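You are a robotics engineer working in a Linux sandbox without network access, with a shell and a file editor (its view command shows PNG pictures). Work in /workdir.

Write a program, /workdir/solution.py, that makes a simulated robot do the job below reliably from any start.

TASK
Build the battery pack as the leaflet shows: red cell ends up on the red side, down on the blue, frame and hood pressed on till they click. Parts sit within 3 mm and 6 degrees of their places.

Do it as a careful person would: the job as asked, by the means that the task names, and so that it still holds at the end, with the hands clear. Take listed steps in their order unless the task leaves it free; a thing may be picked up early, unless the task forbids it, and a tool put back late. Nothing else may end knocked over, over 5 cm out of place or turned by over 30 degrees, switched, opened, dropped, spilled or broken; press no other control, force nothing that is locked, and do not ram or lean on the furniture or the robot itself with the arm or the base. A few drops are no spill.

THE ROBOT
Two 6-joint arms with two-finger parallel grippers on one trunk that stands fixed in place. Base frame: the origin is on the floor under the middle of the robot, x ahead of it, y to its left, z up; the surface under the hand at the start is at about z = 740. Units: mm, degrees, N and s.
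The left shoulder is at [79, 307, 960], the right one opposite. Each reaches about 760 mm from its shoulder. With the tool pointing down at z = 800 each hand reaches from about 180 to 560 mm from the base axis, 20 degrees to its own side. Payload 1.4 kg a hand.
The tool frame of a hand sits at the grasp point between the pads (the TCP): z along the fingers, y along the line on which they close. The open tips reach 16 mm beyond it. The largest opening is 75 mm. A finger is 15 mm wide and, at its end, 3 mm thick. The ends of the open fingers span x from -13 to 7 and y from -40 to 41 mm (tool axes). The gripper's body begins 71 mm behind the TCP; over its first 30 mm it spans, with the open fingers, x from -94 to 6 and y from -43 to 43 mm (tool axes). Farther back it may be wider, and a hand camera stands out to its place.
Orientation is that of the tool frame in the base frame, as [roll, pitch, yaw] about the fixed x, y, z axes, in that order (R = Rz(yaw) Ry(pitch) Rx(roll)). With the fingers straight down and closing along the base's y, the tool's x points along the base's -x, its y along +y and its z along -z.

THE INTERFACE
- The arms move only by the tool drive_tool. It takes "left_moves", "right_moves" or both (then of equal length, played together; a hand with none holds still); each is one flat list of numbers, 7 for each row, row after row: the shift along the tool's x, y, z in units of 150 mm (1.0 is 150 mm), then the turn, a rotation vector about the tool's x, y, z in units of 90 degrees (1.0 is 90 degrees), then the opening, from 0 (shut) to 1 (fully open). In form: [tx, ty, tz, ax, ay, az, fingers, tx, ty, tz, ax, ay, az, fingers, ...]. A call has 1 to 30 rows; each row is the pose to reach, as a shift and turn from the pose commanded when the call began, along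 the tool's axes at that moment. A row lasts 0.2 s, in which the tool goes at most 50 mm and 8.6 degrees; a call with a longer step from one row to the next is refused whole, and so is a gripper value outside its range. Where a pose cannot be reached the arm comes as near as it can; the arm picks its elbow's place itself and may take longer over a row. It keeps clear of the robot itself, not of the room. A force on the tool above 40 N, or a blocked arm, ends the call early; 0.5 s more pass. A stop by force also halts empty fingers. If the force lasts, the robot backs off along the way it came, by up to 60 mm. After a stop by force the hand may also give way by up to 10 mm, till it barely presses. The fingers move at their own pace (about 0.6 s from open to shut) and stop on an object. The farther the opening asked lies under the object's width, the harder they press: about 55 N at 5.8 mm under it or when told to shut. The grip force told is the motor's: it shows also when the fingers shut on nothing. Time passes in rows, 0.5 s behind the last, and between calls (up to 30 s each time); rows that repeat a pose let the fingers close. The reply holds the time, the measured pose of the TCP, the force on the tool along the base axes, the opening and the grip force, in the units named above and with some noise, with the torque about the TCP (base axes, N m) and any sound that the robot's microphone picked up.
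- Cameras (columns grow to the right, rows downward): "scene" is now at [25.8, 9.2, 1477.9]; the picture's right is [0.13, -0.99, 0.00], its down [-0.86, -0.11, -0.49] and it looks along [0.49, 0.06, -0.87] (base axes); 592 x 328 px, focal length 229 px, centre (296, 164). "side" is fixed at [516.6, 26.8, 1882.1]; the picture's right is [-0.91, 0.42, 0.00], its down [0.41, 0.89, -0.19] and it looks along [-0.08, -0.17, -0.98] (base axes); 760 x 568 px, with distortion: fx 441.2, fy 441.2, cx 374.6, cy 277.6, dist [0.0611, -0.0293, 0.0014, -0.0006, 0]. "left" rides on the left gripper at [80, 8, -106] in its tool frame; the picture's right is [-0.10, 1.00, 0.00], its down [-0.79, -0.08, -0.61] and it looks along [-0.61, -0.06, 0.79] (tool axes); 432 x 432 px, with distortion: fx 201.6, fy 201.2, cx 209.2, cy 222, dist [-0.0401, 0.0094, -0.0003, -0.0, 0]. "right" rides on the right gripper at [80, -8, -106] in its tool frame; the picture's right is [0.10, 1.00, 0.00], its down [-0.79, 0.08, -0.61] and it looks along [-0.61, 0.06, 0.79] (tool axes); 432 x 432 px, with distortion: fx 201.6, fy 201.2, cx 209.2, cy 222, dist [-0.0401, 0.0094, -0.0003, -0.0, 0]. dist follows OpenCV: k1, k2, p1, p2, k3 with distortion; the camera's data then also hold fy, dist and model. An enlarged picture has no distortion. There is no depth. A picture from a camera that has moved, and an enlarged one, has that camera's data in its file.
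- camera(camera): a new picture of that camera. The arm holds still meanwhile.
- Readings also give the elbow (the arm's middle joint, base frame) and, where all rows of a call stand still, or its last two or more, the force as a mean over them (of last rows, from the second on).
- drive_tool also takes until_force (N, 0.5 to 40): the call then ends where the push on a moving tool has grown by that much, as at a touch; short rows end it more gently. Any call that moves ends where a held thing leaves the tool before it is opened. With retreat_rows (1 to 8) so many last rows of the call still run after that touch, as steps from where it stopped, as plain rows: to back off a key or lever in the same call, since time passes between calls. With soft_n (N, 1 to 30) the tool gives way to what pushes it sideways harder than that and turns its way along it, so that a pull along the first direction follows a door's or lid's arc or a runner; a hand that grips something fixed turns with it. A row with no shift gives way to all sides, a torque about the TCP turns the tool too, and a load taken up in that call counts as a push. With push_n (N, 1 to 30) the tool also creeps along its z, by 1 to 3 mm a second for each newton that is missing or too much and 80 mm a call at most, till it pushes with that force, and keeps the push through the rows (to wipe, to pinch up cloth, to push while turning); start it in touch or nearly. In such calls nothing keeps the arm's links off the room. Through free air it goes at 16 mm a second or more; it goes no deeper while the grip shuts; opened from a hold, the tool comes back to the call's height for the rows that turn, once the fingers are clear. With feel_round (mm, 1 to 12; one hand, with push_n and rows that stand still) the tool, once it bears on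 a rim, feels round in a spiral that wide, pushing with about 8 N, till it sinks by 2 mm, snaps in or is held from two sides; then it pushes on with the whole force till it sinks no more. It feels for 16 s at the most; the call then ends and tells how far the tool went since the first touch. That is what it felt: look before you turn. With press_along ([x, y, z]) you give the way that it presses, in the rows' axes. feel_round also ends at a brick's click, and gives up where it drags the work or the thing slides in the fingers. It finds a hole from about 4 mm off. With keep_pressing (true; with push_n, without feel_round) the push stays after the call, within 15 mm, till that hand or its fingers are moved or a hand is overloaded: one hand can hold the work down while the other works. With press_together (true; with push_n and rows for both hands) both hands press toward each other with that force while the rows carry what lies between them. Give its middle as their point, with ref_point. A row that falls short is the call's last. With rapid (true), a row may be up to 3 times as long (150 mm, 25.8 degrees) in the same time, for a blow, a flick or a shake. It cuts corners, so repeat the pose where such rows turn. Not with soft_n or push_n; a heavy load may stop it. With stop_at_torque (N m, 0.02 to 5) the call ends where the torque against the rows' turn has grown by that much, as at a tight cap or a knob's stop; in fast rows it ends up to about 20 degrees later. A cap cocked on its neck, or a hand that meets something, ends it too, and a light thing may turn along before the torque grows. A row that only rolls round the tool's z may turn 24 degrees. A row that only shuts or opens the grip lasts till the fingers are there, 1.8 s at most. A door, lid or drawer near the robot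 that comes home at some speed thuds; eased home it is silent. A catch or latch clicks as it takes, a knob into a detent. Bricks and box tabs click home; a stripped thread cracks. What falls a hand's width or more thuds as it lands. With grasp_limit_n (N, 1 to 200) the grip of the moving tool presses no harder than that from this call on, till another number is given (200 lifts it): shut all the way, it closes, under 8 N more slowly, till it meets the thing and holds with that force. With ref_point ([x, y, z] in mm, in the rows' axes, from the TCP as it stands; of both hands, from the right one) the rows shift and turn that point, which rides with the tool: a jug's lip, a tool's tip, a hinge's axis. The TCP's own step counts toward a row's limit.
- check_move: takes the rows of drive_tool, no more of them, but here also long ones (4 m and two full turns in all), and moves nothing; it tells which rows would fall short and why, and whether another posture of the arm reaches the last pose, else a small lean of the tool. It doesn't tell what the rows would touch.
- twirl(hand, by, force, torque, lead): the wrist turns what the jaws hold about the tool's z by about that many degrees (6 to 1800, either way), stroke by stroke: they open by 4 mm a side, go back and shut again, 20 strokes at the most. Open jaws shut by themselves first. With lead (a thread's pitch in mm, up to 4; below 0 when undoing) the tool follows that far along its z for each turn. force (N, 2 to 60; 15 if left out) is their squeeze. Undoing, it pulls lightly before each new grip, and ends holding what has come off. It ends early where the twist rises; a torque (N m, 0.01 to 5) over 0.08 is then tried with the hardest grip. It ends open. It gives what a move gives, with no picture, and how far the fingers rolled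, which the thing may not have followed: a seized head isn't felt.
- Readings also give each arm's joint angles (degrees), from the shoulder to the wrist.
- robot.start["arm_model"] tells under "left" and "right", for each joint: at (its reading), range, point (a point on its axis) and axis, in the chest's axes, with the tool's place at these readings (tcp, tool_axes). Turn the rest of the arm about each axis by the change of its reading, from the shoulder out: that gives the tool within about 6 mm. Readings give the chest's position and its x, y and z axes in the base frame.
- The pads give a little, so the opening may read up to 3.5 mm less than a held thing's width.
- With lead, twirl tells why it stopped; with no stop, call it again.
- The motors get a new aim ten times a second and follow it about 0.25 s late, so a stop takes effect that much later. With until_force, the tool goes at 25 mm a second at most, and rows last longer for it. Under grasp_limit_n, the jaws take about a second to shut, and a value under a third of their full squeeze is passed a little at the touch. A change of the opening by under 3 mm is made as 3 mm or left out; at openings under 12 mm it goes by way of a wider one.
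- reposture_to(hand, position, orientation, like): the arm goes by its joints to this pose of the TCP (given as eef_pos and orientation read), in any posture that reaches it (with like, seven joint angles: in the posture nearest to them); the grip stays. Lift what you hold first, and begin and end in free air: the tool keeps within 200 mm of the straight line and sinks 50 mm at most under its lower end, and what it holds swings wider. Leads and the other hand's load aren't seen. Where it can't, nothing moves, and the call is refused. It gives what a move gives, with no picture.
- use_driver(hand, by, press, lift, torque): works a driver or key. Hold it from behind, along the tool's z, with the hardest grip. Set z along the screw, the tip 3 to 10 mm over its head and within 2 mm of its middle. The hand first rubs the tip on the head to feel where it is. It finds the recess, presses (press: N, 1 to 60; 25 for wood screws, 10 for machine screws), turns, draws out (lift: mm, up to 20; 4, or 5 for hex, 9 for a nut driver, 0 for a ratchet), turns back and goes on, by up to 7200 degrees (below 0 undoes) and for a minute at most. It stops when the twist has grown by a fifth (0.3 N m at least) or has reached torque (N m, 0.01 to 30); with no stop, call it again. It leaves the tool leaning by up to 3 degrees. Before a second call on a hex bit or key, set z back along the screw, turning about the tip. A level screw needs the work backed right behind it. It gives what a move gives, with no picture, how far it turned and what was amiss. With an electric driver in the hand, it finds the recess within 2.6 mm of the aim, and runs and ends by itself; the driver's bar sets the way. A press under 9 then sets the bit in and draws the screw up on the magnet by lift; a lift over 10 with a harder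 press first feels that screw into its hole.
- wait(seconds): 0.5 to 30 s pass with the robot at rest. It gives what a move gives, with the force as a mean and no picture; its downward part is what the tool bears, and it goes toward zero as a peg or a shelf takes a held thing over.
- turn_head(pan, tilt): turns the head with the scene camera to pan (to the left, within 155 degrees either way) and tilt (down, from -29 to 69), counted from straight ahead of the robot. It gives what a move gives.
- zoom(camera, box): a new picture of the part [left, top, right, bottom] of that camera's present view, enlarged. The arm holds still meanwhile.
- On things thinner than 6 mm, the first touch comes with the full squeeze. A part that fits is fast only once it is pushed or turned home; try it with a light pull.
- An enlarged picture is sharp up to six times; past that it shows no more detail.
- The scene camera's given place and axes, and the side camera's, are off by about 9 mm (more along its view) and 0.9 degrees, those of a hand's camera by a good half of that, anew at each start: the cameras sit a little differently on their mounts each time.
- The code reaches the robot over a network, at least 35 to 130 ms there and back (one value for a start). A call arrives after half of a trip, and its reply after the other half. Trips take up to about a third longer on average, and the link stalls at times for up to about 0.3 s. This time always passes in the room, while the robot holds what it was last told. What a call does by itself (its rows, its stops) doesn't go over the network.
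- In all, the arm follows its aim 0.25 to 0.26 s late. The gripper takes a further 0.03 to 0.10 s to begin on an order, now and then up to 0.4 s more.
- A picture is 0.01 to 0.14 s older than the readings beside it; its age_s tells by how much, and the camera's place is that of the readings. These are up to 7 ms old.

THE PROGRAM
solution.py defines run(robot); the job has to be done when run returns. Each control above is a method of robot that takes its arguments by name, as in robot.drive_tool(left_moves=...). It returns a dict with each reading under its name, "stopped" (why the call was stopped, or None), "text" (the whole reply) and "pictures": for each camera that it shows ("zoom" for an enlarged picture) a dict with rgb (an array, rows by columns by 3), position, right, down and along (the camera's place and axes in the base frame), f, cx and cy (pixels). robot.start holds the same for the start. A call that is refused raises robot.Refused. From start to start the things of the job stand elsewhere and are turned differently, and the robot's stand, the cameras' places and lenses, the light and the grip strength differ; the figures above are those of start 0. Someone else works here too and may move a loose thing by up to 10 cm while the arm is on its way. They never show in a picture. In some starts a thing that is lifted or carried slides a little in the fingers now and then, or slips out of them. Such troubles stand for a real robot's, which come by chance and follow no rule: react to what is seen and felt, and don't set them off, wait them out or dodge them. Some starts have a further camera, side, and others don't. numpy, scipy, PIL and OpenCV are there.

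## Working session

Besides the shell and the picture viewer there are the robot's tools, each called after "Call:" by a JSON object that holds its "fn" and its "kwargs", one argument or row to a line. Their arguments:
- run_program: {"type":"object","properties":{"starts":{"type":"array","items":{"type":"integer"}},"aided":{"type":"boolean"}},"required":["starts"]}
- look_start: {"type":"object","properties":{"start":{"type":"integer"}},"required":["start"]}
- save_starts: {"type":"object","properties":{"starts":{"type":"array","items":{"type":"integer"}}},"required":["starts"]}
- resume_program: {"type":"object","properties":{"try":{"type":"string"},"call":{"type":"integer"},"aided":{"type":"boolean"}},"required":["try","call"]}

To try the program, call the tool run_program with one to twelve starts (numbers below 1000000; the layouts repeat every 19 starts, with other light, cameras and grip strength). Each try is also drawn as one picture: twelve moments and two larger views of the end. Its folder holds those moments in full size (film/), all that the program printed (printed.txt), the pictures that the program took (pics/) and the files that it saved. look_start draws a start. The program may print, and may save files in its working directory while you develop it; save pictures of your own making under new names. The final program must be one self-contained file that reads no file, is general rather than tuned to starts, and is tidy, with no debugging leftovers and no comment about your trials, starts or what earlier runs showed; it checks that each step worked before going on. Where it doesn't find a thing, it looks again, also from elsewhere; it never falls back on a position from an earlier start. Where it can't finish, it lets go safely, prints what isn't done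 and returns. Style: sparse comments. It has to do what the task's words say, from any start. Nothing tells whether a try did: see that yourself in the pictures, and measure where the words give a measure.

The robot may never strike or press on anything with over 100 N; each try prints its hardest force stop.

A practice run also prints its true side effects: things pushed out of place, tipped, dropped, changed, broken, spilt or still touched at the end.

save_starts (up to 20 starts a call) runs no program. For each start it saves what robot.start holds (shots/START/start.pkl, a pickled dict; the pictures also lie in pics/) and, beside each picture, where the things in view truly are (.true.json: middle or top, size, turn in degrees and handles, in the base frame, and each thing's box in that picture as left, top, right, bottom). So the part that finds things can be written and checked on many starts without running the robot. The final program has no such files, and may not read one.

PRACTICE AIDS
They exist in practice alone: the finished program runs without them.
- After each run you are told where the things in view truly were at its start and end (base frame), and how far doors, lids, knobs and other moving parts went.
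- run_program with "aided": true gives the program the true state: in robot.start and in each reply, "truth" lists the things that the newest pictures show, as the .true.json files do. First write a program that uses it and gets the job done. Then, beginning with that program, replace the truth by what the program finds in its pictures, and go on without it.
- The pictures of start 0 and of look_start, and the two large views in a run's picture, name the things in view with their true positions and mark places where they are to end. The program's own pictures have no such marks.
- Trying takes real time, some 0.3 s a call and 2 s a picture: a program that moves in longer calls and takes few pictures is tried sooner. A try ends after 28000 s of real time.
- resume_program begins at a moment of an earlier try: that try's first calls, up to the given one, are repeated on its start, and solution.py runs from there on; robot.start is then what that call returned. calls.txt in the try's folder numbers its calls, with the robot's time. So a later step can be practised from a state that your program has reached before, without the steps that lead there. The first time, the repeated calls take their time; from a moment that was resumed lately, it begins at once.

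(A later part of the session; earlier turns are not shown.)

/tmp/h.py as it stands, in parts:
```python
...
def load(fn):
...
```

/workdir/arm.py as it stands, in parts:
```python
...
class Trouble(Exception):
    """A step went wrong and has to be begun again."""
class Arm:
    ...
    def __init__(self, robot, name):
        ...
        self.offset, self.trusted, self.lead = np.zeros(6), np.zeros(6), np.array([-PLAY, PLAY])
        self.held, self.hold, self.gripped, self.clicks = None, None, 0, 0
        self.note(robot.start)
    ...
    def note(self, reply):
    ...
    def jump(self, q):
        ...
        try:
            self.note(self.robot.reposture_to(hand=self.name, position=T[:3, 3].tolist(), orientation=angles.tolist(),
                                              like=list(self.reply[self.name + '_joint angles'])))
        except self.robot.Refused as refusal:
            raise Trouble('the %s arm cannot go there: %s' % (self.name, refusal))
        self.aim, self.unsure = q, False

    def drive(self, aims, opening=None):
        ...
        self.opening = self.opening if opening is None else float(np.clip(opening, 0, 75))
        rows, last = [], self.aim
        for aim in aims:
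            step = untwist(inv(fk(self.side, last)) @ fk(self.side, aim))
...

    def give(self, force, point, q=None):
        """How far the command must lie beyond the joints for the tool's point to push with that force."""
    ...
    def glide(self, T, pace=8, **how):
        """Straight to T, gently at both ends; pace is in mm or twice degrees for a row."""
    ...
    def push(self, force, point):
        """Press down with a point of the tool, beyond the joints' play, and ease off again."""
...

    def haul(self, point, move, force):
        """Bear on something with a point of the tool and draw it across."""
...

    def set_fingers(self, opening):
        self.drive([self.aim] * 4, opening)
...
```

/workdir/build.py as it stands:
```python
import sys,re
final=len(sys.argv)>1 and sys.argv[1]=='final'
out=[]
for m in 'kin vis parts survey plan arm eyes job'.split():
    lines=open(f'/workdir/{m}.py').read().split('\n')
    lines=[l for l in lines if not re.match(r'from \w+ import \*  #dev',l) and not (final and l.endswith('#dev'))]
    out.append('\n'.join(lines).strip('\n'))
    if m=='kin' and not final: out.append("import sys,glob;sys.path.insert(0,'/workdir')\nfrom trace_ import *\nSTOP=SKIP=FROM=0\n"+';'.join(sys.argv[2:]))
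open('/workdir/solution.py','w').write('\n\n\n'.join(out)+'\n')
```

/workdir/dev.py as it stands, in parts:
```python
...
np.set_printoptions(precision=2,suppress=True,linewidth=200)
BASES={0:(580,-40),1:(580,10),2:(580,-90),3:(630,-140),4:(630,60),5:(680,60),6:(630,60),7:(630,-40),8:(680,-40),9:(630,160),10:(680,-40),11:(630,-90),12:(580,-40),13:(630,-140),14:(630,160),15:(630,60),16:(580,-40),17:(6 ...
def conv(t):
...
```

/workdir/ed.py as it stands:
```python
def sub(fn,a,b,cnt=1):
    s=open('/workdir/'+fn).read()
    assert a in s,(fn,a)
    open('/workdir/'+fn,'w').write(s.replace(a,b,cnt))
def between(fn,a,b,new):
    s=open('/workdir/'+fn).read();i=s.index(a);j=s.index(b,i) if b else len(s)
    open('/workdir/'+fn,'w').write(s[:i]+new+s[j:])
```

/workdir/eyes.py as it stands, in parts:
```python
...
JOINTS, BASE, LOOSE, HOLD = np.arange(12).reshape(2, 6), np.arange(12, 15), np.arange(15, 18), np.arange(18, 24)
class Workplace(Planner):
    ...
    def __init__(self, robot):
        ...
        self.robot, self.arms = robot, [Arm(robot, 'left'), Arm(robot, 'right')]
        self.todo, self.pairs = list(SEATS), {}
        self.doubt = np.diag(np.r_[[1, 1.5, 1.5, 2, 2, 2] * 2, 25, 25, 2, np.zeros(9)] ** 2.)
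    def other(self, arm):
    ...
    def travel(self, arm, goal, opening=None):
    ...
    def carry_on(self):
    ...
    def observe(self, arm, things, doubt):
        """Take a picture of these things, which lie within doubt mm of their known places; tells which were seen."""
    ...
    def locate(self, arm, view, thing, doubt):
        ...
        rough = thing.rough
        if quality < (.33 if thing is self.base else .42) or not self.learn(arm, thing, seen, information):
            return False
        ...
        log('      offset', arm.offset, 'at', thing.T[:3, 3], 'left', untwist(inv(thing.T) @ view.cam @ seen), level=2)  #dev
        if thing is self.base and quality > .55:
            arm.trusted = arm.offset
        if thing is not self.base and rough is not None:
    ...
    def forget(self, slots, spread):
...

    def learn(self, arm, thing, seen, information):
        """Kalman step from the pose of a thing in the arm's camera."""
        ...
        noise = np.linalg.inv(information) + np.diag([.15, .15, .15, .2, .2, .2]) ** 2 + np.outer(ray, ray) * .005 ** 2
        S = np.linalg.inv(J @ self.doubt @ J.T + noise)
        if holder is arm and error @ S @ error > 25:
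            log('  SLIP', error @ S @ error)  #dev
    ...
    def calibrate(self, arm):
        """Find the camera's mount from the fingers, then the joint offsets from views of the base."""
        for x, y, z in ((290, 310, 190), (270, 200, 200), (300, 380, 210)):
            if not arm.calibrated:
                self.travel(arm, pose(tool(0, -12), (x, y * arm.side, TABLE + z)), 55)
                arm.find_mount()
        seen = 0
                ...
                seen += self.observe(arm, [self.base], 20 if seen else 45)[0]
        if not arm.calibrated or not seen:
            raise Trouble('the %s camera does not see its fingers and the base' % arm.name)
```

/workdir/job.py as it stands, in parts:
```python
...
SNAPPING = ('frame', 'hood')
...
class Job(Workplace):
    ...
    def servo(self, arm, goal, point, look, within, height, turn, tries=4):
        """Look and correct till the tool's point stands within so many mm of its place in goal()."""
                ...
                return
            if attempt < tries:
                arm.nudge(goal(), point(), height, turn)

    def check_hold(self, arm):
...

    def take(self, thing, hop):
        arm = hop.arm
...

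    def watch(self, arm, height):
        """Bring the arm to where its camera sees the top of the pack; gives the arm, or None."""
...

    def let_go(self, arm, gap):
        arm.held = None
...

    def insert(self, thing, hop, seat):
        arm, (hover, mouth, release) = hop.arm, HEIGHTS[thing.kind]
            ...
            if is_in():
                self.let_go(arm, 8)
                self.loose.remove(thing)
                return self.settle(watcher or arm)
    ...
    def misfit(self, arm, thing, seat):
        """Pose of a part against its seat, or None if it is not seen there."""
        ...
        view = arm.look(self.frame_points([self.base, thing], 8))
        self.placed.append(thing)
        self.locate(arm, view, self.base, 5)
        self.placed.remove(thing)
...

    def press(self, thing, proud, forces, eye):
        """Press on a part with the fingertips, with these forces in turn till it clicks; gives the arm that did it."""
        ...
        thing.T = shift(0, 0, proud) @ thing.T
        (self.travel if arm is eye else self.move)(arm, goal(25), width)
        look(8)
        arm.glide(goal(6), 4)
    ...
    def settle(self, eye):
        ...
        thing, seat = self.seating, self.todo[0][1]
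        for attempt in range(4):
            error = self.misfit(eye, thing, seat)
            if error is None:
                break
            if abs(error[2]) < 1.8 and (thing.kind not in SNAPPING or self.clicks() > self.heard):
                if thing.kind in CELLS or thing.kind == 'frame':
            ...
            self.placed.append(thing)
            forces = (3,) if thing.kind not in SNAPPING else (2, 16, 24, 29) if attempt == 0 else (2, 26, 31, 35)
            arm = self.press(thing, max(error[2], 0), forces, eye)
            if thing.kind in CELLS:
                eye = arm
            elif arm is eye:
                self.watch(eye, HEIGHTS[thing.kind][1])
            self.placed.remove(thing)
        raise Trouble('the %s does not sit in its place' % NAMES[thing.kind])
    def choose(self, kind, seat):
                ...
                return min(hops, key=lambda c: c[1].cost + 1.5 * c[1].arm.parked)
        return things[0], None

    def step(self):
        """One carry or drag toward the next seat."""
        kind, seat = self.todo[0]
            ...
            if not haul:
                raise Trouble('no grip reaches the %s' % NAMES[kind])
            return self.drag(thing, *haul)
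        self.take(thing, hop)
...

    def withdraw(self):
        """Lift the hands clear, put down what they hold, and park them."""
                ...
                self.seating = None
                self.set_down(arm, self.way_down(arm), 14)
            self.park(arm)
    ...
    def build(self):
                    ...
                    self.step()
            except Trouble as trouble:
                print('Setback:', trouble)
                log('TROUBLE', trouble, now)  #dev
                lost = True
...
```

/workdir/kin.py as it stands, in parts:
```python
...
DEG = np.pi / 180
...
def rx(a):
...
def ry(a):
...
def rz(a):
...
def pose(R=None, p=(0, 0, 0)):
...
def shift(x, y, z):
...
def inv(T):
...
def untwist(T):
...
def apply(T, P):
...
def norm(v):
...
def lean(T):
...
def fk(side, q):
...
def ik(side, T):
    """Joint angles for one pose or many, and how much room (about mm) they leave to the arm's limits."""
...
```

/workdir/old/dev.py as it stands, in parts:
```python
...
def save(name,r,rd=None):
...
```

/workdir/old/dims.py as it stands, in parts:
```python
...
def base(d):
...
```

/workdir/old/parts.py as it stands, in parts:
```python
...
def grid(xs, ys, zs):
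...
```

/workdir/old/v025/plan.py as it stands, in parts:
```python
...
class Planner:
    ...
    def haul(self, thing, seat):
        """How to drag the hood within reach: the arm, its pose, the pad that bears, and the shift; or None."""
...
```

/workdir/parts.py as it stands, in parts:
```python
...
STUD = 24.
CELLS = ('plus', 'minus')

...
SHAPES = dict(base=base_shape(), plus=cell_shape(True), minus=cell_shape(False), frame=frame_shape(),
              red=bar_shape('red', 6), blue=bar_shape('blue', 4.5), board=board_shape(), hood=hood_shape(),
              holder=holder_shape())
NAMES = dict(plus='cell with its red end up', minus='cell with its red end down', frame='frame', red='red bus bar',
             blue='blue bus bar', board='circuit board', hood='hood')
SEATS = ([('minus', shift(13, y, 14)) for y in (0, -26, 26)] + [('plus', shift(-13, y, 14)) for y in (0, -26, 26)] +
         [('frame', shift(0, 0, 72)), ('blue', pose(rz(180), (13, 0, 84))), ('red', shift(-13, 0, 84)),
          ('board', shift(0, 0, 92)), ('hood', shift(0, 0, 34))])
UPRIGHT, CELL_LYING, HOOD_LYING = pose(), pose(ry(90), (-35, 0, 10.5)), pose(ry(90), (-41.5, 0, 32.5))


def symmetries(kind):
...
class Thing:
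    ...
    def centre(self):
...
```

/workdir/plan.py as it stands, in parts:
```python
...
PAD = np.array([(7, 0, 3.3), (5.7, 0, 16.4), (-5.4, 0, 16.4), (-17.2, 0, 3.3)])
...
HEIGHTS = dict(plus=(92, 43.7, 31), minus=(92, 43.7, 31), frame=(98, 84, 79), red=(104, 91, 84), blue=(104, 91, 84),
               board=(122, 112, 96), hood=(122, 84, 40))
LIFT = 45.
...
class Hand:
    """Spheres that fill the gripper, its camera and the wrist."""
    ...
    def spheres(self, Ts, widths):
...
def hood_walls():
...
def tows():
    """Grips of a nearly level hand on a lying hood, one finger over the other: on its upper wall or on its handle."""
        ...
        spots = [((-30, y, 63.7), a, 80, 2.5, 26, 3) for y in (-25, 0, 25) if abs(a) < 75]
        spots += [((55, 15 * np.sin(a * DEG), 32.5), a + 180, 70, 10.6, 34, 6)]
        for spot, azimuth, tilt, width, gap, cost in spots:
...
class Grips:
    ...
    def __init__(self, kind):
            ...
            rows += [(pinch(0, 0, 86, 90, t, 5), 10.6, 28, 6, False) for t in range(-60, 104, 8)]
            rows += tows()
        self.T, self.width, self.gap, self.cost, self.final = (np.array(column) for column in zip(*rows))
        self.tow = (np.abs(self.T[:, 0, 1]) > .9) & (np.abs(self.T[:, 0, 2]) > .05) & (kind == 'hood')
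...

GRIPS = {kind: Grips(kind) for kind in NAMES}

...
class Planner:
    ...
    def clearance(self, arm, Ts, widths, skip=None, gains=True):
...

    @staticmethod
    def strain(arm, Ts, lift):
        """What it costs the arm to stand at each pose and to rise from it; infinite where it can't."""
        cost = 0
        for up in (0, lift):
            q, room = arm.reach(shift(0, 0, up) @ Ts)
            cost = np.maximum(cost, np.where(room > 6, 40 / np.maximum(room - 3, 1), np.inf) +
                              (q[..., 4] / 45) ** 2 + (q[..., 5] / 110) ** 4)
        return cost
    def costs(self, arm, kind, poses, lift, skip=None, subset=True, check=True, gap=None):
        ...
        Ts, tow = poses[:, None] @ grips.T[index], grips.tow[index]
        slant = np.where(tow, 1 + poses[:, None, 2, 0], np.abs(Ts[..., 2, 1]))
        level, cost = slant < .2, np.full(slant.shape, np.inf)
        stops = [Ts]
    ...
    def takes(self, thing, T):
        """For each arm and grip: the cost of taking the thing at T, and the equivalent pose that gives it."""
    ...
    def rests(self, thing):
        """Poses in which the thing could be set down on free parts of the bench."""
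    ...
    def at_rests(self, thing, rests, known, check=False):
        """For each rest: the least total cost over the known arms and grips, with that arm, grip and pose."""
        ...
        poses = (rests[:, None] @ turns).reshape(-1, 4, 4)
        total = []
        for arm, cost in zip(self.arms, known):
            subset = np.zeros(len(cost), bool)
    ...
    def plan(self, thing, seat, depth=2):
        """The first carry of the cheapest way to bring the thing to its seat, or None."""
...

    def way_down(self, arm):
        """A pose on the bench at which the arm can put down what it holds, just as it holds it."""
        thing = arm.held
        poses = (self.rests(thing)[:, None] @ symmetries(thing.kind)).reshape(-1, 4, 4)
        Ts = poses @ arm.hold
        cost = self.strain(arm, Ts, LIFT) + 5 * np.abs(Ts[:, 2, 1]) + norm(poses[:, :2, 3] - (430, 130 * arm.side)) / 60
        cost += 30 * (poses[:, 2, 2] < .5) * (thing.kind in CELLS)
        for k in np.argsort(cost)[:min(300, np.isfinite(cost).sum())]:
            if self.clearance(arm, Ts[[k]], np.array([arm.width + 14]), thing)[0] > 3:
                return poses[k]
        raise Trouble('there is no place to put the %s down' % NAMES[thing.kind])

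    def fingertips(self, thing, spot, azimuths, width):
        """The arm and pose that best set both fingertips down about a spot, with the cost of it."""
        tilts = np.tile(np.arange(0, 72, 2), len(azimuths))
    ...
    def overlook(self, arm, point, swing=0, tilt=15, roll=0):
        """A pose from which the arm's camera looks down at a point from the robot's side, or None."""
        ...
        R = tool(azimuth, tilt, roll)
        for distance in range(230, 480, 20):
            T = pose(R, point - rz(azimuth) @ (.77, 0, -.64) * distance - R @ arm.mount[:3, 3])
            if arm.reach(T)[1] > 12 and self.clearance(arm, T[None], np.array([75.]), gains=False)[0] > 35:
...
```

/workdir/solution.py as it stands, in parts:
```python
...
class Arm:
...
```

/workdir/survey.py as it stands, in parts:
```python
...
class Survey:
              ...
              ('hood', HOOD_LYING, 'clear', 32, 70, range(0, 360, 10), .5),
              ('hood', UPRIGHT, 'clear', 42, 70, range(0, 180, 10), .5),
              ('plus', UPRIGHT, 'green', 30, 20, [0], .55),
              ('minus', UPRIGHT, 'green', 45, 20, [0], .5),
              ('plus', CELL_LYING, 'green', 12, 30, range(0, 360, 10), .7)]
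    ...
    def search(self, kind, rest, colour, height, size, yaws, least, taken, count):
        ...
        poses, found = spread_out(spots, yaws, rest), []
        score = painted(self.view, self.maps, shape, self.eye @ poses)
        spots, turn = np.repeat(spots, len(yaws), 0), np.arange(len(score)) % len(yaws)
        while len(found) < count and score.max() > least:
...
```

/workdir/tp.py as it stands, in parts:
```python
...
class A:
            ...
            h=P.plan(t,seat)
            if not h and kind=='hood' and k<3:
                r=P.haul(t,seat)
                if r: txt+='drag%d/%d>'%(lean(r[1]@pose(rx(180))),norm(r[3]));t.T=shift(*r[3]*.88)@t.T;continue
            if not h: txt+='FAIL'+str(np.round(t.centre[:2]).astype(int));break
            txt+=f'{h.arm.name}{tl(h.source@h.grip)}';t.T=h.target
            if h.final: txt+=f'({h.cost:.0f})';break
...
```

```bash
cd /workdir; python3 - <<'E'
from ed import *
between('plan.py','''            rows += tows()
''','''GRIPS = {''','''        extra = tows() if kind == 'hood' else []
        self.T, self.width, self.gap, self.cost, self.final = (np.array(column) for column in zip(*rows, *extra))
        self.tow = np.arange(len(self.T)) >= len(rows)
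        self.entry = np.where(self.tow[:, None], -32 * self.T[:, :3, 2], (0, 0, 7 * (kind == 'hood')))
        hand = Hand((80, 0, -106))
        P = hand.spheres(self.T, self.gap)
        room = np.where(hand.gains < 8, SHAPES[kind].distance(P), 99)
        room = np.where(np.outer(self.tow, hand.sides != 0), hood_walls().distance(P) - 3, room - 8 * self.tow[:, None])
        self.cost = np.where((room - hand.radii).min(1) > 0, self.cost, np.inf)


''')
sub('plan.py','extra = tows()','towing = tows()');sub('plan.py','*rows, *extra','*rows, *towing')
sub('tp.py','''            if not h and kind=='hood' and k<3:
                r=P.haul(t,seat)
                if r: txt+='drag%d/%d>'%(lean(r[1]@pose(rx(180))),norm(r[3]));t.T=shift(*r[3]*.88)@t.T;continue
''','')
sub('tp.py',"txt+=f'{h.arm.name}{tl(h.source@h.grip)}';","txt+=f'{h.arm.name}{tl(h.source@h.grip) if not h.tow else (\"W\" if h.width<5 else \"H\")+str(np.round(ik(h.arm.side,h.source@h.grip)[0]).astype(int).tolist())+str(np.round(ik(h.arm.side,h.target@h.grip)[0]).astype(int).tolist())}';")
sub('dev.py','14:(630,160)','14:(630,260)')
E
cat > th.py <<'E'
from tp import *
def hood(P,t):
    seat=SEATS[-1][1];txt='';t0=time.time()
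    for k in range(5):
        h=P.plan(t,seat)
        if not h: txt+='FAIL'+str(np.round(t.centre[:2]).astype(int));break
        q=lambda T:np.round(ik(h.arm.side,T@h.grip)[0]).astype(int).tolist()
        txt+=h.arm.name+(("W" if h.width<5 else "H")+str(q(h.source))+str(q(h.target)) if h.tow else str(tl(h.source@h.grip))+'t'*int(h.width<20));t.T=h.target
        if h.final: txt+=f'({h.cost:.0f})';break
        txt+='>%d '%lean(t.T)
    return txt+' %.0fs'%(time.time()-t0)
def hw(s):
    P=world(s);t=[t for t in P.loose if t.kind=='hood'][0];P.loose=[x for x in P.loose if x.kind in('hood','holder')]
    for kind,seat in SEATS[:-1]: P.placed.append(Thing(kind,P.base.T@seat))
    return P,t
if __name__=='__main__':
    g=GRIPS['hood'];print(g.tow.sum(),(g.tow&np.isfinite(g.cost)&(g.width<5)).sum(),(g.tow&np.isfinite(g.cost)&(g.width>5)).sum())
    for s in map(int,sys.argv[1:]): print(s,hood(*hw(s)),flush=True)
E
python3 th.py 0 4 6 7 10 12 14 16 18 5 8 9
```

```text
128 48 4
0 RW[3, 63, 105, -62, 51, -77][-70, 57, 141, 59, -40, 98]>90 R-14(3) 1s
4 RH[12, 76, 69, -35, -6, -92][52, 53, 130, -62, 48, -66]>90 R1(4) 1s
6 RW[8, 75, 74, -49, 17, -87][62, 67, 95, -61, -28, -95]>90 L-8(4) 1s
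7 RW[8, 78, 66, -44, 16, -87][64, 73, 79, -52, -11, -92]>90 L-2(4) 1s
10 RH[6, 63, 100, -51, 25, 100][62, 70, 83, -43, 2, 91]>90 L4(4) 1s
12 RW[-19, 62, 111, -71, -31, 84][61, 72, 81, -49, -43, 81]>90 L-17(4) 1s
14 RH[22, 70, 79, -32, 43, 110][61, 63, 103, -55, -8, 87]>90 L-17(3) 0s
16 RW[20, 68, 92, -56, 40, -81][63, 70, 87, -57, -12, -92]>90 L-2(4) 1s
18 RH[-5, 59, 112, -59, 27, 101][62, 71, 80, -41, -12, 86]>90 L-14(3) 1s
5 R1(5) 0s
8 R-47>0 R70(4) 1s
9 R55>90 L-23(3) 1s
```

```bash
cd /workdir; python3 - <<'E'
from ed import *
sub('plan.py','''        slant = np.where(tow, 1 + poses[:, None, 2, 0], np.abs(Ts[..., 2, 1]))
''','''        inward = (Ts[..., :2, 2] * (Ts[..., :2, 3] - (60, 300 * arm.side))).sum(-1) < 0
        slant = np.where(tow, 1 + poses[:, None, 2, 0] + inward, np.abs(Ts[..., 2, 1]))
''')
sub('plan.py','''((55, 15 * np.sin(a * DEG), 32.5), a + 180, 70, 10.6, 34, 6)]''','''((55.5, 14 * np.sign(a), 32.5), a + 180, 72, 10.6, 30, 6 + (80 - abs(a)) / 10)]''')
sub('plan.py','hood_walls().distance(P) - 3,','hood_walls().distance(P) - 2,')
E
cat > th2.py <<'E'
from th import *
g=GRIPS['hood'];ok=g.tow&np.isfinite(g.cost)&(g.width>5)
for T in g.T[ok]: L=HOOD_LYING@T;print(int(np.arctan2(L[1,2],L[0,2])/DEG),int(L[2,1]>0),end='; ')
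print()
P,t=hw(4);P.walls=[];P.loose=[t];P.base.T=shift(600,160,740)
for p in P.placed: p.T=shift(-30,100,0)@p.T
for r in (460,520,580,640,700,740,770):
    out=''
    for th in range(0,360,15):
        t.T=pose(rz(180+th),(60+r,-300,740))@HOOD_LYING
        c=P.takes(t,t.T)[0][1]
        out+=''.join(ch if np.isfinite(c[m]).any() else '.' for ch,m in (('g',~g.tow),('W',g.tow&(g.width<5)),('H',g.tow&(g.width>5))))+' '
    print(r,out)
E
python3 th2.py; python3 th.py 0 4 6 10 12 14 18
```

```text
140 0; 150 0; 160 0; 170 0; 180 0; -120 0; -109 0; -100 0; -90 0; 90 1; 100 1; 110 1; 119 1; 180 1; -170 1; -160 1; -150 1; -140 1; 
460 g.H g.H g.H g.H g.H gWH gWH gWH gWH gWH gWH gW. g.. gW. gWH gWH gWH gWH gWH gWH g.H g.H g.H g.H 
520 g.H g.H g.H g.H g.H gWH .WH .WH .WH .WH .W. .W. .W. .W. .W. .WH .WH .WH .WH gWH g.H g.H g.H g.H 
580 g.H g.H g.H g.H g.H .WH .WH .WH .WH .WH .W. .W. .W. .W. .W. .WH .WH .WH .WH .WH g.H g.H g.H g.H 
640 g.H g.H g.H g.H ..H .WH .WH .WH .WH .W. .W. .W. .W. .W. .W. .W. .WH .WH .WH .WH ..H g.H g.H g.H 
700 g.H g.H g.H ..H ..H ..H ..H .WH .W. .W. .W. .W. .W. .W. .W. .W. .W. .WH ..H ..H ..H ..H g.H g.H 
740 g.H g.H ..H ..H ..H ..H ..H .W. .W. .W. .W. .W. .W. .W. .W. .W. .W. .W. ..H ..H ..H ..H ..H g.H 
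770 g.H ..H ..H ..H ..H ..H ... ... .W. .W. .W. .W. .W. .W. .W. .W. .W. ... ... ..H ..H ..H ..H ..H 
128 50 18
0 RW[3, 63, 105, -62, 51, -77][-70, 57, 141, 59, -40, 98]>90 R-14(3) 1s
4 RH[12, 77, 69, -38, -6, -92][42, 54, 134, -67, 53, -65]>90 R1(4) 1s
6 RW[8, 75, 74, -49, 17, -87][62, 67, 95, -61, -28, -95]>90 L-8(4) 1s
10 RH[6, 65, 100, -55, 26, 99][62, 71, 83, -46, 2, 91]>90 L4(4) 1s
12 RW[3, 60, 116, -70, 49, 102][61, 72, 82, -54, -14, 88]>90 L-20(4) 1s
14 RH[19, 70, 85, -44, 31, 101][61, 71, 83, -45, -18, 84]>90 L-17(3) 0s
18 RH[-5, 61, 112, -63, 27, 100][62, 72, 80, -44, -12, 86]>90 L-14(3) 1s
```

```bash
cd /workdir; python3 - <<'E'
from ed import *
# planner
sub('plan.py','''        inward = (Ts[..., :2, 2] * (Ts[..., :2, 3] - (60, 300 * arm.side))).sum(-1) < 0
''','''        inward = (Ts[..., :2, 2] * (Ts[..., :2, 3] - (60, 300 * arm.side))).sum(-1) < 250
''')
sub('plan.py','''        total = []
        for arm, cost in zip(self.arms, known):''','''        if len(poses) > 800:
            halves = (self.at_rests(thing, half, known, check) for half in np.array_split(rests, 2))
            return [np.concatenate(column) for column in zip(*halves)]
        total = []
        for arm, cost in zip(self.arms, known):''')
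between('plan.py','''    def way_down(self''','''    def fingertips''','''    def way_down(self, arm):
        """A pose on the bench at which the arm can put down what it holds; failing that, where it took it."""
        thing = arm.held
        poses = (self.rests(thing)[:, None] @ symmetries(thing.kind)).reshape(-1, 4, 4)
        for arm.hold in () if arm.hop.tow else (arm.hold, arm.hop.grip):
            Ts = poses @ arm.hold
            cost = self.strain(arm, Ts, LIFT) + 5 * np.abs(Ts[:, 2, 1]) + norm(poses[:, :2, 3] - (430, 130 * arm.side)) / 60
            cost += 30 * (poses[:, 2, 2] < .5) * (thing.kind in CELLS)
            for k in np.argsort(cost)[:min(300, np.isfinite(cost).sum())]:
                if self.clearance(arm, Ts[[k]], np.array([arm.width + 14]), thing)[0] > 3:
                    return poses[k]
        return arm.hop.source

''')
sub('plan.py','''        for distance in range(230, 480, 20):
            T = pose(R, point - rz(azimuth) @ (.77, 0, -.64) * distance - R @ arm.mount[:3, 3])''','''        for rise, distance, _ in grid((40, 30, 22), range(230, 480, 20), 0):
            T = pose(R, point - rz(azimuth) @ ry(rise) @ (distance, 0, 0) - R @ arm.mount[:3, 3])''')
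sub('survey.py','''        score = painted(self.view, self.maps, shape, self.eye @ poses)
''','''        score = np.concatenate([painted(self.view, self.maps, shape, self.eye @ poses[i:i + 4000])
                                for i in range(0, len(poses), 4000)])
''')
sub('parts.py','''UPRIGHT, CELL_LYING, HOOD_LYING = pose(), pose(ry(90), (-35, 0, 10.5)), pose(ry(90), (-41.5, 0, 32.5))
''','''UPRIGHT, CELL_LYING, HOOD_LYING = pose(), pose(ry(90), (-35, 0, 10.5)), pose(ry(90), (-41.5, 0, 32.5))
HOOD_ON_END = pose(rx(90), (0, 41.5, 54))
''')
sub('survey.py','''              ('hood', UPRIGHT, 'clear', 42, 70, range(0, 180, 10), .5),
''','''              ('hood', UPRIGHT, 'clear', 42, 70, range(0, 180, 10), .5),
              ('hood', HOOD_ON_END, 'clear', 54, 70, range(0, 360, 10), .5),
''')
# arm
between('arm.py','''        rows, last = [], self.aim
''','''    def give(self''','''        pending, calls, last = list(aims)[::-1], [], self.aim
        while pending:
            step = untwist(inv(fk(self.side, last)) @ fk(self.side, pending[-1]))
            if norm(step[:3]) > 47 or norm(step[3:]) > 7.6:
                pending.append((last + pending[-1]) / 2)
                continue
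            if not calls or len(calls[-1]) == 30 or norm(calls[-1][-1][1][3:]) > 82:
                calls.append([])
                back = inv(fk(self.side, last))
            last = pending.pop()
            calls[-1].append((last, untwist(back @ fk(self.side, last))))
        for rows in calls:
            moves = [np.r_[move / ((150,) * 3 + (90,) * 3), self.opening / 75] for _, move in rows]
            self.note(self.robot.drive_tool(**{self.name + '_moves': np.concatenate(moves).tolist()}))
            self.aim, self.parked = rows[-1][0], False
            self.clicks += bool(re.search('heard:.*(snap|click)', self.reply['text']))
            extra(self.reply)  #dev
            if self.reply['stopped'] or 'out of reach' in self.reply['text']:
                self.aim, self.unsure = self.q, True
                raise Trouble('the %s arm %s' % (self.name, 'was stopped' if self.reply['stopped'] else 'fell short'))

''')
sub('arm.py','''        self.held, self.hold, self.gripped, self.clicks = None, None, 0, 0''','''        self.held, self.hold, self.hop, self.gripped, self.clicks = None, None, None, 0, 0''')
between('arm.py','''    def haul(self''','''    def set_fingers''','')
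between('arm.py','''        try:
            self.note(self.robot.reposture_to''','''        self.aim, self.unsure = q, False''','''        self.note(self.robot.reposture_to(hand=self.name, position=T[:3, 3].tolist(), orientation=angles.tolist(),
                                          like=list(self.reply[self.name + '_joint angles'])))
''')
# eyes
sub('eyes.py','''        if holder is arm and error @ S @ error > 25:''','''        if holder and error @ S @ error > 25:''')
sub('eyes.py','''        S = np.linalg.inv(J @ self.doubt @ J.T + noise)
        if holder and''','''        if holder is arm and thing.kind in FLAT:
            noise += self.edge_on(thing, inv(seen)[:3, 3])
        S = np.linalg.inv(J @ self.doubt @ J.T + noise)
        if holder and''')
sub('eyes.py','''    def learn(self''','''    @staticmethod
    def edge_on(thing, eye):
        """Seen nearly edge on, a flat part may seem tipped about its near edge; gives the covariance of that."""
        x, _, z = thing.shape.boxes[0][1]
        tipped = np.r_[np.cross((x * np.sign(eye[0]), 0, z), (0, DEG, 0)), 0, 1, 0]
        return np.outer(tipped, tipped) * (7 * ramp((eye[2] - z) / norm(eye[:2]), .5, .25)) ** 2

    def learn(self''')
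sub('parts.py','''CELLS = ('plus', 'minus')''','''CELLS, FLAT = ('plus', 'minus'), ('frame', 'red', 'blue', 'board')''')
sub('eyes.py','''        if quality < (.33 if thing is self.base else .42) or not self.learn(arm, thing, seen, information):''',
'''        least = .33 if thing is self.base else .52 if thing.kind == 'hood' and not any(a.held for a in self.arms) else .42
        if quality < least or not self.learn(arm, thing, seen, information):''')
sub('eyes.py','''        if thing is self.base and quality > .55:
            arm.trusted = arm.offset''','''        if thing is self.base and quality > .55:
            arm.trusted, self.sighted = arm.offset, True''')
sub('eyes.py','''        self.todo, self.pairs = list(SEATS), {}''','''        self.todo, self.pairs, self.sighted = list(SEATS), {}, False''')
sub('eyes.py','''        if not arm.calibrated or not seen:
            raise Trouble('the %s camera does not see its fingers and the base' % arm.name)''','''        if not arm.calibrated:
            raise Trouble('the %s camera does not see its fingers' % arm.name)''')
# job
sub('job.py','''            if attempt < tries:
                arm.nudge''','''            if attempt >= 2 and norm(error) > 8:
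                raise Trouble('something is in the way of the %s hand' % arm.name)
            if attempt < tries:
                arm.nudge''')
between('job.py','''    def take(self''','''    def watch(self''','''    def inspect(self, arm, thing):
        """Look at a thing on the bench from some way off; tells whether that could be done."""
        T = self.overlook(arm, thing.centre)
        if T is not None:
            self.travel(arm, T, 75)
            if not self.observe(arm, [thing], 18)[0]:
                raise Trouble('the %s is not where it was' % NAMES[thing.kind])
        return T is not None

    def take(self, thing, hop):
        arm = hop.arm
        log('TAKE', thing.kind, arm.name, 'final' if hop.final else 'tow' if hop.tow else 'stage', 'q', ik(arm.side, hop.source @ hop.grip)[0], 'cost', hop.cost, now)  #dev
        turn = inv(thing.T) @ hop.source
        inspected = thing.kind == 'hood' and self.inspect(arm, thing)

        def goal(up, out=1):
            return shift(0, 0, up) @ thing.T @ turn @ shift(*hop.entry * out) @ hop.grip

        def look(doubt=3):
            if not (self.observe(arm, [thing], doubt)[0] or doubt < 9 and self.observe(arm, [thing], 9)[0] or inspected):
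                raise Trouble('the %s is not where it was' % NAMES[thing.kind])
        self.travel(arm, goal(LIFT), hop.gap)
        look(12 if inspected else 18)
        for up in (22, 0) if hop.entry.any() else (22,):
            arm.glide(goal(up), 6)
            self.servo(arm, lambda: goal(up), lambda: PAD[1], look, 2, 3, 1.5)
        arm.glide(goal(0, 0), 4)
        self.servo(arm, lambda: goal(0, 0), lambda: PAD[1], look, 1.4, .7 if thing.kind == 'frame' else 1.3, 1.2)
        thing.T = hop.source = thing.T @ turn
        arm.hold, arm.hop = inv(thing.T) @ arm.tcp, hop
        arm.set_fingers(0)
        log('  gripped', arm.width, hop.width)  #dev
        if not -min(4, hop.width * .45) < arm.width - hop.width + 1 < 4 + 2 * hop.tow:
            self.let_go(arm, hop.gap)
            raise Trouble('the fingers missed the %s' % NAMES[thing.kind])
        arm.held, arm.hold, arm.gripped = thing, arm.hold if hop.tow else inv(thing.T) @ arm.tcp, arm.width
        self.forget(HOLD, (2, 2, 2, 2, 3, 2))
        arm.glide(shift(0, 0, LIFT) @ arm.tcp, 6, free=False)
        if not hop.tow:
            self.check_hold(arm)

''')
between('job.py','''    def let_go(self''','''    def insert(self''','''    def let_go(self, arm, opening):
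        arm.held = None
        arm.set_fingers(opening)
        if arm.hop.entry.any():
            arm.glide(arm.tcp @ shift(*arm.hop.grip[:3, :3].T @ arm.hop.entry), 4, free=False)
        arm.glide(shift(0, 0, 30) @ arm.tcp, 5, free=False)

    def set_down(self, arm, target):
        thing, tow = arm.held, arm.hop.tow
        self.travel(arm, shift(0, 0, LIFT) @ target @ arm.hold)
        if not tow and arm.hold is not arm.hop.grip:
            self.observe(arm, [thing], 8)
        arm.glide(shift(0, 0, 8) @ target @ arm.hold, 6, free=not tow)
        arm.glide(shift(0, 0, 0 if tow else -3) @ target @ arm.hold, 2, free=False)
        if not tow:
            arm.push(1, inv(arm.hold)[:3, 3])
        self.carry_on()
        log('  down', untwist(inv(target) @ thing.T), arm.width)  #dev
        thing.T = shift(*(thing.T - target)[:2, 3], 0) @ target
        self.let_go(arm, arm.hop.gap)
        if not tow:
            self.observe(arm, [thing], 10)

''')
sub('job.py','''                self.let_go(arm, 8)
''','''                self.let_go(arm, arm.width + 8)
''')
sub('job.py','''        (self.travel if arm is eye else self.move)(arm, goal(25), width)
''','''        self.travel(arm, goal(25), width)
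''')
sub('job.py','def press(self, thing, proud, forces, eye):','def press(self, thing, proud, forces):')
sub('job.py','''            forces = (3,) if thing.kind not in SNAPPING else (2, 16, 24, 29) if attempt == 0 else (2, 26, 31, 35)
            arm = self.press(thing, max(error[2], 0), forces, eye)
            if thing.kind in CELLS:
                eye = arm
            elif arm is eye:
                self.watch(eye, HEIGHTS[thing.kind][1])
''','''            forces = (2, 18, 25) if attempt == 0 else (2, 25 + 3.5 * attempt)
            eye = self.press(thing, max(error[2], 0), forces if thing.kind in SNAPPING else (3 + 2 * attempt,))
            if thing.kind not in CELLS:
                eye = self.watch(self.other(eye), HEIGHTS[thing.kind][1]) or self.watch(eye, HEIGHTS[thing.kind][1]) or eye
''')
sub('job.py','''        for attempt in range(4):
            error = self.misfit(eye, thing, seat)
            if error is None:
                break
''','''        for attempt in range(5):
            error = self.misfit(eye, thing, seat)
            if error is None:
                break
''')
sub('job.py','''            self.placed.append(thing)
            forces =''','''            if attempt == 4:
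                break
            self.placed.append(thing)
            forces =''')
between('job.py','''        """One carry or drag''','''    def withdraw''','''        """One carry toward the next seat."""
        kind, seat = self.todo[0]
        thing, hop = self.choose(kind, seat)
        self.take(thing, hop)
        if hop.final:
            self.insert(thing, hop, seat)
        else:
            self.set_down(hop.arm, hop.target)

''')
sub('job.py','''        return things[0], None
''','''        raise Trouble('no grip reaches the %s' % NAMES[kind])
''')
sub('job.py','self.set_down(arm, self.way_down(arm), 14)','self.set_down(arm, self.way_down(arm))')
sub('job.py','''            if not arm.calibrated:
                self.calibrate(arm)
''','''            if not (arm.calibrated and self.sighted):
                self.calibrate(arm)
        if not self.sighted:
            raise Trouble('the hand cameras do not see the base')
''')
sub('job.py','''            except Trouble as trouble:
                print('Setback:', trouble)
                log(''','''            except (Trouble, self.robot.Refused) as trouble:
                log(''')
sub('job.py','''        except Trouble as trouble:
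            print('Setback:', trouble)
        log('END''','''        except (Trouble, self.robot.Refused) as trouble:
            print('Setback:', trouble)
        log('END''')
E
cat sm.py; /usr/bin/time -v python3 th.py 0 2>&1 | grep "Maximum res\|^0"; python3 tp.py 11 8
```

```text
"""sm.py RUN : one line per start"""
import sys,glob,re
for d in sorted(glob.glob('/workdir/runs/%s_*'%sys.argv[1]),key=lambda d:int(d.split('start')[1])):
    L=open(d+'/log.txt').read().split('\n');out=[];cur=''
    for l in L:
        if l.startswith('TAKE'): w=l.split();out.append(w[1][:2]+w[2][0].upper()+('' if w[3]=='final' else '>'))
        elif l.startswith('DRAG'): out.append('drag')
        elif l.startswith('PRESS'): out[-1]+='P'
        elif l.startswith('  sunk'): out[-1]+='.'
        elif l.startswith('  SLIP'): out[-1]+='~'
        elif l.startswith('  GATE'): out[-1]+='g'
        elif l.startswith('TROUBLE'):
            t='DROP' if 'left the tool' in l else 'BLOCK' if 'blocked' in l else 'FORCE' if 'stopped' in l else re.sub(r'the |\[.*','',l[8:]).strip()
            t='[%s]'%t
            if out and out[-1].startswith(t): out[-1]+='+'
            else: out.append(t)
        elif l.startswith('END'): out.append(l)
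    print(d.split('start')[1]+':',' '.join(out))
11 3s mi:R52(4) mi:R48(4) mi:L64(5) pl:R40(3) pl:R56(5) pl:R60(5) fr:R40(4) bl:R4>R48(3) re:FAIL[ 779 -210] bo:R20>R46(4) ho:R-17(4)
8 4s mi:R68(6) mi:R68(7) mi:L64(6) pl:R56(4) pl:R60(5) pl:L64(5) fr:R48(5) bl:R52(5) re:R32>R52(5) bo:R4>R50(10) ho:R-47>R70(4)
```

```bash
cd /workdir; python3 - <<'E'
from ed import *
sub('job.py','''        arm.glide(goal(0, 0), 4)
''','''        arm.hop = hop
        arm.glide(goal(0, 0), 4)
''')
sub('job.py','''        arm.hold, arm.hop = inv(thing.T) @ arm.tcp, hop
''','''        arm.hold = inv(thing.T) @ arm.tcp
''')
sub('job.py','''            self.let_go(arm, hop.gap)
            raise Trouble('the fingers missed''','''            raise Trouble('the fingers missed''')
sub('job.py','''        arm.held = None
        arm.set_fingers(opening)
        if arm.hop.entry.any():
            arm.glide(arm.tcp @ shift(*arm.hop.grip[:3, :3].T @ arm.hop.entry), 4, free=False)
''','''        hop, arm.held, arm.hop = arm.hop, None, None
        arm.set_fingers(opening)
        if hop.entry.any():
            arm.glide(arm.tcp @ shift(*hop.grip[:3, :3].T @ hop.entry), 4, free=False)
''')
sub('job.py','''                arm.held = None
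            if self.base and not arm.parked''','''                arm.held = None
            if arm.hop and not arm.held:
                self.let_go(arm, arm.hop.gap)
            elif self.base and not arm.parked''')
E
cat > /tmp/t.py <<'E'
import sys;sys.path.insert(0,'/workdir')
from tp import *
P=world(11);t=[t for t in P.loose if t.kind=='red'][0];arm=P.arms[1]
print(t.T[:3,3],t.T[:3,1],arm.azimuth(t.centre),[norm(apply(t.T,(0,y,0))[:2]-(60,-300)) for y in(-49,24,49)])
g=GRIPS['red'];Ts=t.T@g.T;q,room=ik(-1,Ts);c=P.clearance(arm,Ts,g.gap,t)
for i in np.argsort(-np.minimum(room-6,c))[:8]: print(g.width[i],tl(Ts[i]),q[i],room[i],c[i],ik(-1,shift(0,0,45)@Ts[i])[1])
E
python3 /tmp/t.py; grep "survey" runs/025_start11/log.txt | tail -1
```

```text
[ 779. -210.  740.] [1.   0.02 0.  ] 7.134823911201264 [np.float64(675.9118296635395), np.float64(748.4778808027972), np.float64(773.3480448807551)]
20 52 [ 8.78 76.06 47.3   4.89  6.12  4.81] 21.94614232780333 -6.828280992500588 21.812700373294774
20 48 [ 8.65 80.68 35.06 16.52  5.67  5.13] 8.88472412182142 -6.954767752499997 7.737954060419042
20 56 [ 8.91 73.64 55.43 -4.82  6.55  4.44] 33.73731649393227 -9.652280256020276 34.76242686714534
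20 44 [ 8.51 89.9  13.76 32.59  5.21  5.42] -5.249196214387439 -7.114219254998481 -7.264491600362817
20 40 [ 8.37 88.9  13.76 37.57  4.73  5.66] -20.27076252369045 -7.274480564570744 -23.01350278605139
20 56 [ 8.43 93.7  13.76 16.76  6.15  4.17] -2.829875584163915 -40.57118256805796 -1.87429031528643
20 52 [ 8.31 92.27 13.76 22.19  5.75  4.52] -14.679812508803252 -40.62431484154876 -14.801440659584387
20 48 [ 8.19 91.01 13.76 27.46  5.34  4.82] -27.774708116548368 -40.75080160154817 -28.842026438850098
survey [('board', [507, -41], 0), ('holder', [488, 207], 0), ('red', [798, -185], 0), ('hood', [531, -392], 89)]
```

```bash
cd /workdir; cat > /tmp/t.py <<'E'
import sys;sys.path.insert(0,'/workdir')
from tp import *
import resource
from PIL import Image
pic=stitch(*pickle.load(open('runs/025_start11/survey0.pkl','rb')));S=Survey(View(pic))
b=S.find_base();L=S.find_parts([k for k,_ in SEATS],[b])
print(b.T[:3,3],[(w.T[:3,3],w.T[:3,1],w.shape.bounds()) for w in S.walls][:1],[(t.kind,t.T[:3,3]) for t in L if t.kind=='red'],resource.getrusage(0).ru_maxrss/1e3)
v=S.view;uv=v.pixel(apply(inv(v.cam),np.array([720,-130,760.])));u,w=uv.astype(int)
Image.fromarray(pic['rgb'][max(w-220,0):w+130,u-330:u+330]).resize((1320,700)).save('/tmp/m.png')
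E
python3 /tmp/t.py
```

```text
[634.19 -96.9  739.89] [(array([764.28,  52.  , 740.  ]), array([-0.07,  1.  ,  0.  ]), (array([   0., -216.,  -10.]), array([200., 216., 300.])))] [('red', array([ 782.38, -216.38,  739.98]))] 382.372
```

View /tmp/m.png

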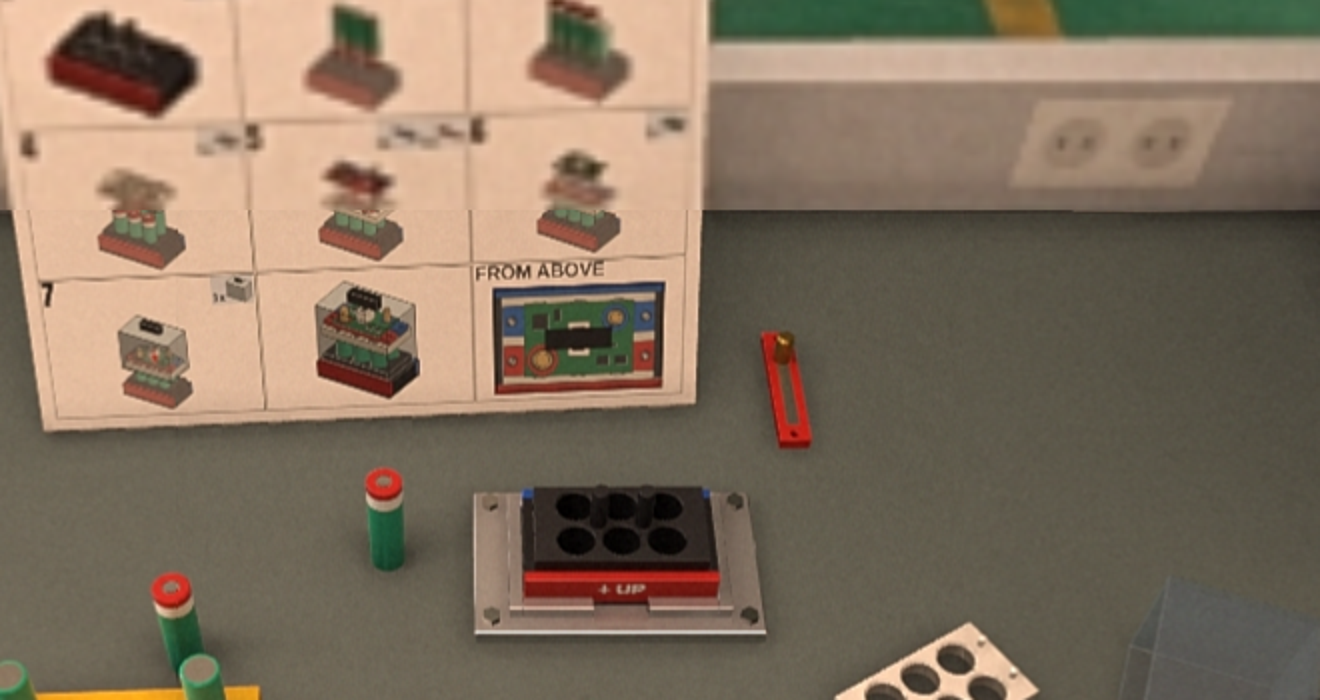

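```bash
cd /workdir; grep "survey" runs/025_start11/log.txt | sed 's/.*red/red/' | cut -c1-30 | uniq -c; cat > /tmp/t.py <<'E'
import sys;sys.path.insert(0,'/workdir')
from tp import *
for n in (0,1,2):
    pic=stitch(*pickle.load(open('runs/025_start11/survey%d.pkl'%n,'rb')));S=Survey(View(pic))
    L=S.find_parts(['red','board','hood'],[]);print([(t.kind,t.T[:2,3]) for t in L])
pic=stitch(*pickle.load(open('runs/025_start11/survey0.pkl','rb')));S=Survey(View(pic))
P=world(11);P.walls=S.walls
for w in P.walls: w.T=shift(-4,7,0)@w.T
t=[t for t in P.loose if t.kind=='red'][0];arm=P.arms[1]
P.loose=[x for x in P.loose if x.kind in('red','board','hood','holder')]
g=GRIPS['red'];Ts=t.T@g.T;q,room=ik(-1,Ts);c=P.clearance(arm,Ts,g.gap,t)
for i in np.argsort(-np.minimum(room-6,c))[:3]: print(g.width[i],tl(Ts[i]),q[i],room[i],c[i],ik(-1,shift(0,0,45)@Ts[i])[1])
E
python3 /tmp/t.py; grep -B1 -A3 "offset" runs/025_start11/log.txt | grep "see .* r base" -A1 | tail -2
```

```text
      1 red', [782, -216], 0), ('frame
     13 red', [798, -185], 0), ('hood'
[('board', array([497.22, -67.34])), ('red', array([ 782.38, -216.38])), ('holder', array([484.04, 178.08])), ('hood', array([ 531.18, -369.84]))]
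[('board', array([497.27, -67.33])), ('holder', array([483.8 , 177.49])), ('red', array([ 782.48, -216.4 ])), ('hood', array([ 531.11, -369.8 ]))]
[('board', array([497.28, -67.33])), ('holder', array([483.8 , 177.53])), ('red', array([ 782.4 , -216.39])), ('hood', array([ 531.12, -369.79]))]
20 48 [ 8.65 80.68 35.06 16.52  5.67  5.13] 8.88472412182142 10.185925685353936 7.737954060419042
20 52 [ 8.78 76.06 47.3   4.89  6.12  4.81] 21.94614232780333 0.3077655868811462 21.812700373294774
20 56 [ 8.43 93.7  13.76 16.76  6.15  4.17] -2.829875584163915 -9.652280256020276 -1.87429031528643
  see 178 r base q 0.70 moved [-0.11 -0.86 -0.36 -0.04  0.09 -0.14]
      offset [ 2.05 -0.76  0.9  -5.41  0.09  0.13] at [645.16 -68.   739.89] left [-0.06 -0.05  0.04  0.    0.03 -0.05]
```

```bash
cd /workdir; cat > bd.py <<'E'
import sys,glob,re,numpy as np
from dev import BASES
np.set_printoptions(precision=1,suppress=True,linewidth=200)
for d in sorted(glob.glob('runs/%s_*'%sys.argv[1])):
    L=open(d+'/log.txt').read().split('\n');s=int(d.split('start')[1])%19;rows=[]
    for i,l in enumerate(L[:-1]):
        if re.match(r'  see \d+ . base',l) and 'offset' in L[i+1]:
            m=re.findall(r'\[(.*?)\]',L[i+1]);rows.append((l.split()[2],np.array(m[0].split(),float),np.array(m[1].split(),float)[:2]-BASES[s]))
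    if not rows: continue
    print(d[5:],*[rows[k][2].round().astype(int) for k in (2,5,len(rows)//4,len(rows)//2,-1)],*[a+str([r for r in rows if r[0]==a][-1][1]) for a in 'lr' if any(r[0]==a for r in rows)])
E
python3 bd.py 025; python3 bd.py 022
```

```text
025_start10 [ 8 -5] [  4 -11] [  4 -11] [  4 -13] [  4 -14] l[-0.9  0.2 -0.8 -1.6  0.6 -1.6] r[-2.1  0.3 -0.2  1.1 -1.7 -3.2]
025_start11 [1 1] [17 22] [17 22] [16 22] [15 22] l[ 1.8  0.1 -0.1 -0.3 -1.9  2.1] r[ 2.  -0.8  0.9 -5.4  0.1  0.1]
025_start12 [-2 -6] [5 2] [5 3] [5 5] [5 6] l[ 0.6  0.1 -0.3  0.5 -1.2 -3.1] r[ 1.3 -0.3  0.2 -1.8  0.8 -1.6]
025_start13 [-5 -6] [5 6] [5 5] [5 6] [5 5] l[ 0.8  0.6 -0.1 -0.  -0.1  3.6] r[ 1.3 -0.8  0.7 -1.8  1.2 -1.4]
025_start14 [2 1] [1 0] [-2  0] [-1  5] [-2  3] l[-0.3 -0.9  1.7 -0.6 -1.2 -0.3] r[ 0.3 -0.4  1.8 -1.4  0.6 -2.5]
025_start5 [-8  5] [-4 15] [-5 16] [-6 17] [-4 13] l[ 1.2  0.7 -0.7  3.5 -0.6  1. ] r[-0.6 -0.4  1.5 -0.9 -2.8  3.9]
025_start6 [ 0 -4] [6 5] [3 8] [3 8] [ 4 10] l[ 1.1 -1.   1.  -1.  -0.2  1.2] r[ 2.  -0.1  0.3 -2.6  2.6 -0.9]
025_start7 [1 0] [4 5] [3 6] [4 8] [5 9] l[ 1.1  0.3  0.2  0.5 -0.9  1.2] r[ 0.2  0.8 -1.1  0.1 -0.3  5. ]
025_start8 [ -4 -11] [ 0 -3] [ 1 -1] [ 1 -1] [ 1 -1] l[ 0.6  0.1  1.2 -1.   1.3 -1.1] r[-0.1 -0.4  0.7 -0.  -0.6  0.8]
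022_start1 [11 -1] [  2 -15] [  2 -14] [  1 -13] [  0 -12] l[-1.7 -0.3  0.6 -1.7 -0.7  2.9] r[-1.2  1.  -0.9  2.7  1.2 -5.4]
022_start2 [ 6 -8] [ -1 -15] [  0 -15] [  0 -15] [ -3 -19] l[-0.8  1.1 -1.3 -0.3  1.6 -1.9] r[-1.5 -0.4  1.1  2.1  1.1 -2.8]
022_start3 [32 -4] [  3 -37] [  1 -39] [ -1 -44] [ -2 -46] l[-4.9  0.4 -0.8 -5.9 -1.7  0.2] r[-4.3  0.1  0.1  3.5  0.2 -2.8]
022_start4 [  6 -15] [  5 -15] [  5 -16] [  5 -16] [  5 -15] l[-0.  -0.8  1.9 -3.7  3.5  0.3] r[-0.6  0.4 -1.4  1.9  2.4 -0.1]
```

```bash
cd /workdir; cat xbegin.py xb.sh; cat > x3.py <<'E'


def run(robot):
    j=Job(robot);j.regroup();data=[]
    old=j.learn
    def learn(arm,thing,seen,information):
        data.append((arm.side,arm.q.copy(),arm.mount.copy(),seen,information,arm.aim.copy()));return old(arm,thing,seen,information)
    j.learn=learn
    rng=np.random.default_rng(1)
    for arm in j.arms:
        n=0
        for k in range(3000):
            az=arm.azimuth(j.base.centre)+rng.uniform(-45,45);R=tool(az+rng.uniform(-25,25),rng.uniform(-15,85),rng.uniform(-95,95))
            cam=j.base.centre-rz(az)@ry(rng.uniform(12,75))@(rng.uniform(150,400),0,0)
            T=pose(R,cam-R@arm.mount[:3,3]);X=apply(inv(T@arm.mount),j.base.centre)
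            if X[2]<0 or norm(X[:2])/X[2]>.6 or arm.reach(T)[1]<10 or j.clearance(arm,T[None],np.array([75.]),gains=False)[0]<35: continue
            try:
                j.travel(arm,T,75);ok=j.observe(arm,[j.base],25)[0]
            except Trouble as e: log('T',e);continue
            n+=1
            if n>=22: break
    pickle.dump(data,open('cal.pkl','wb'));j.withdraw()
E
./xb.sh x3.py; tail -5 solution.py
```

```text
def begin(robot, arms=(0, 1)):
    J = Job(robot)
    skipped, J.todo = J.todo[:SKIP], J.todo[SKIP:]
    if FROM:
        S = Survey(View(stitch(*pickle.load(open('/workdir/runs/%s/survey0.pkl' % FROM, 'rb')))))
        J.base, J.walls, J.bench = S.find_base(), S.walls, cv2.convexHull(S.xy[S.bench].astype(np.float32))
    for kind, seat in skipped:
        if kind in CELLS or kind == 'frame': J.base.shape = J.base.shape.joined(SHAPES[kind], seat[:3, 3])
        else: J.placed.append(Thing(kind, J.base.T @ seat))
    J.survey()
    for k in arms: J.calibrate(J.arms[k])
    return J
#!/bin/bash
# xb.sh expfile [dev vars] : dev build with run() replaced by the experiment's
f=$1; shift; cd /workdir; python3 build.py dev "$@"; cat $f >> solution.py
                j.travel(arm,T,75);ok=j.observe(arm,[j.base],25)[0]
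            except Trouble as e: log('T',e);continue
            n+=1
            if n>=22: break
    pickle.dump(data,open('cal.pkl','wb'));j.withdraw()
```

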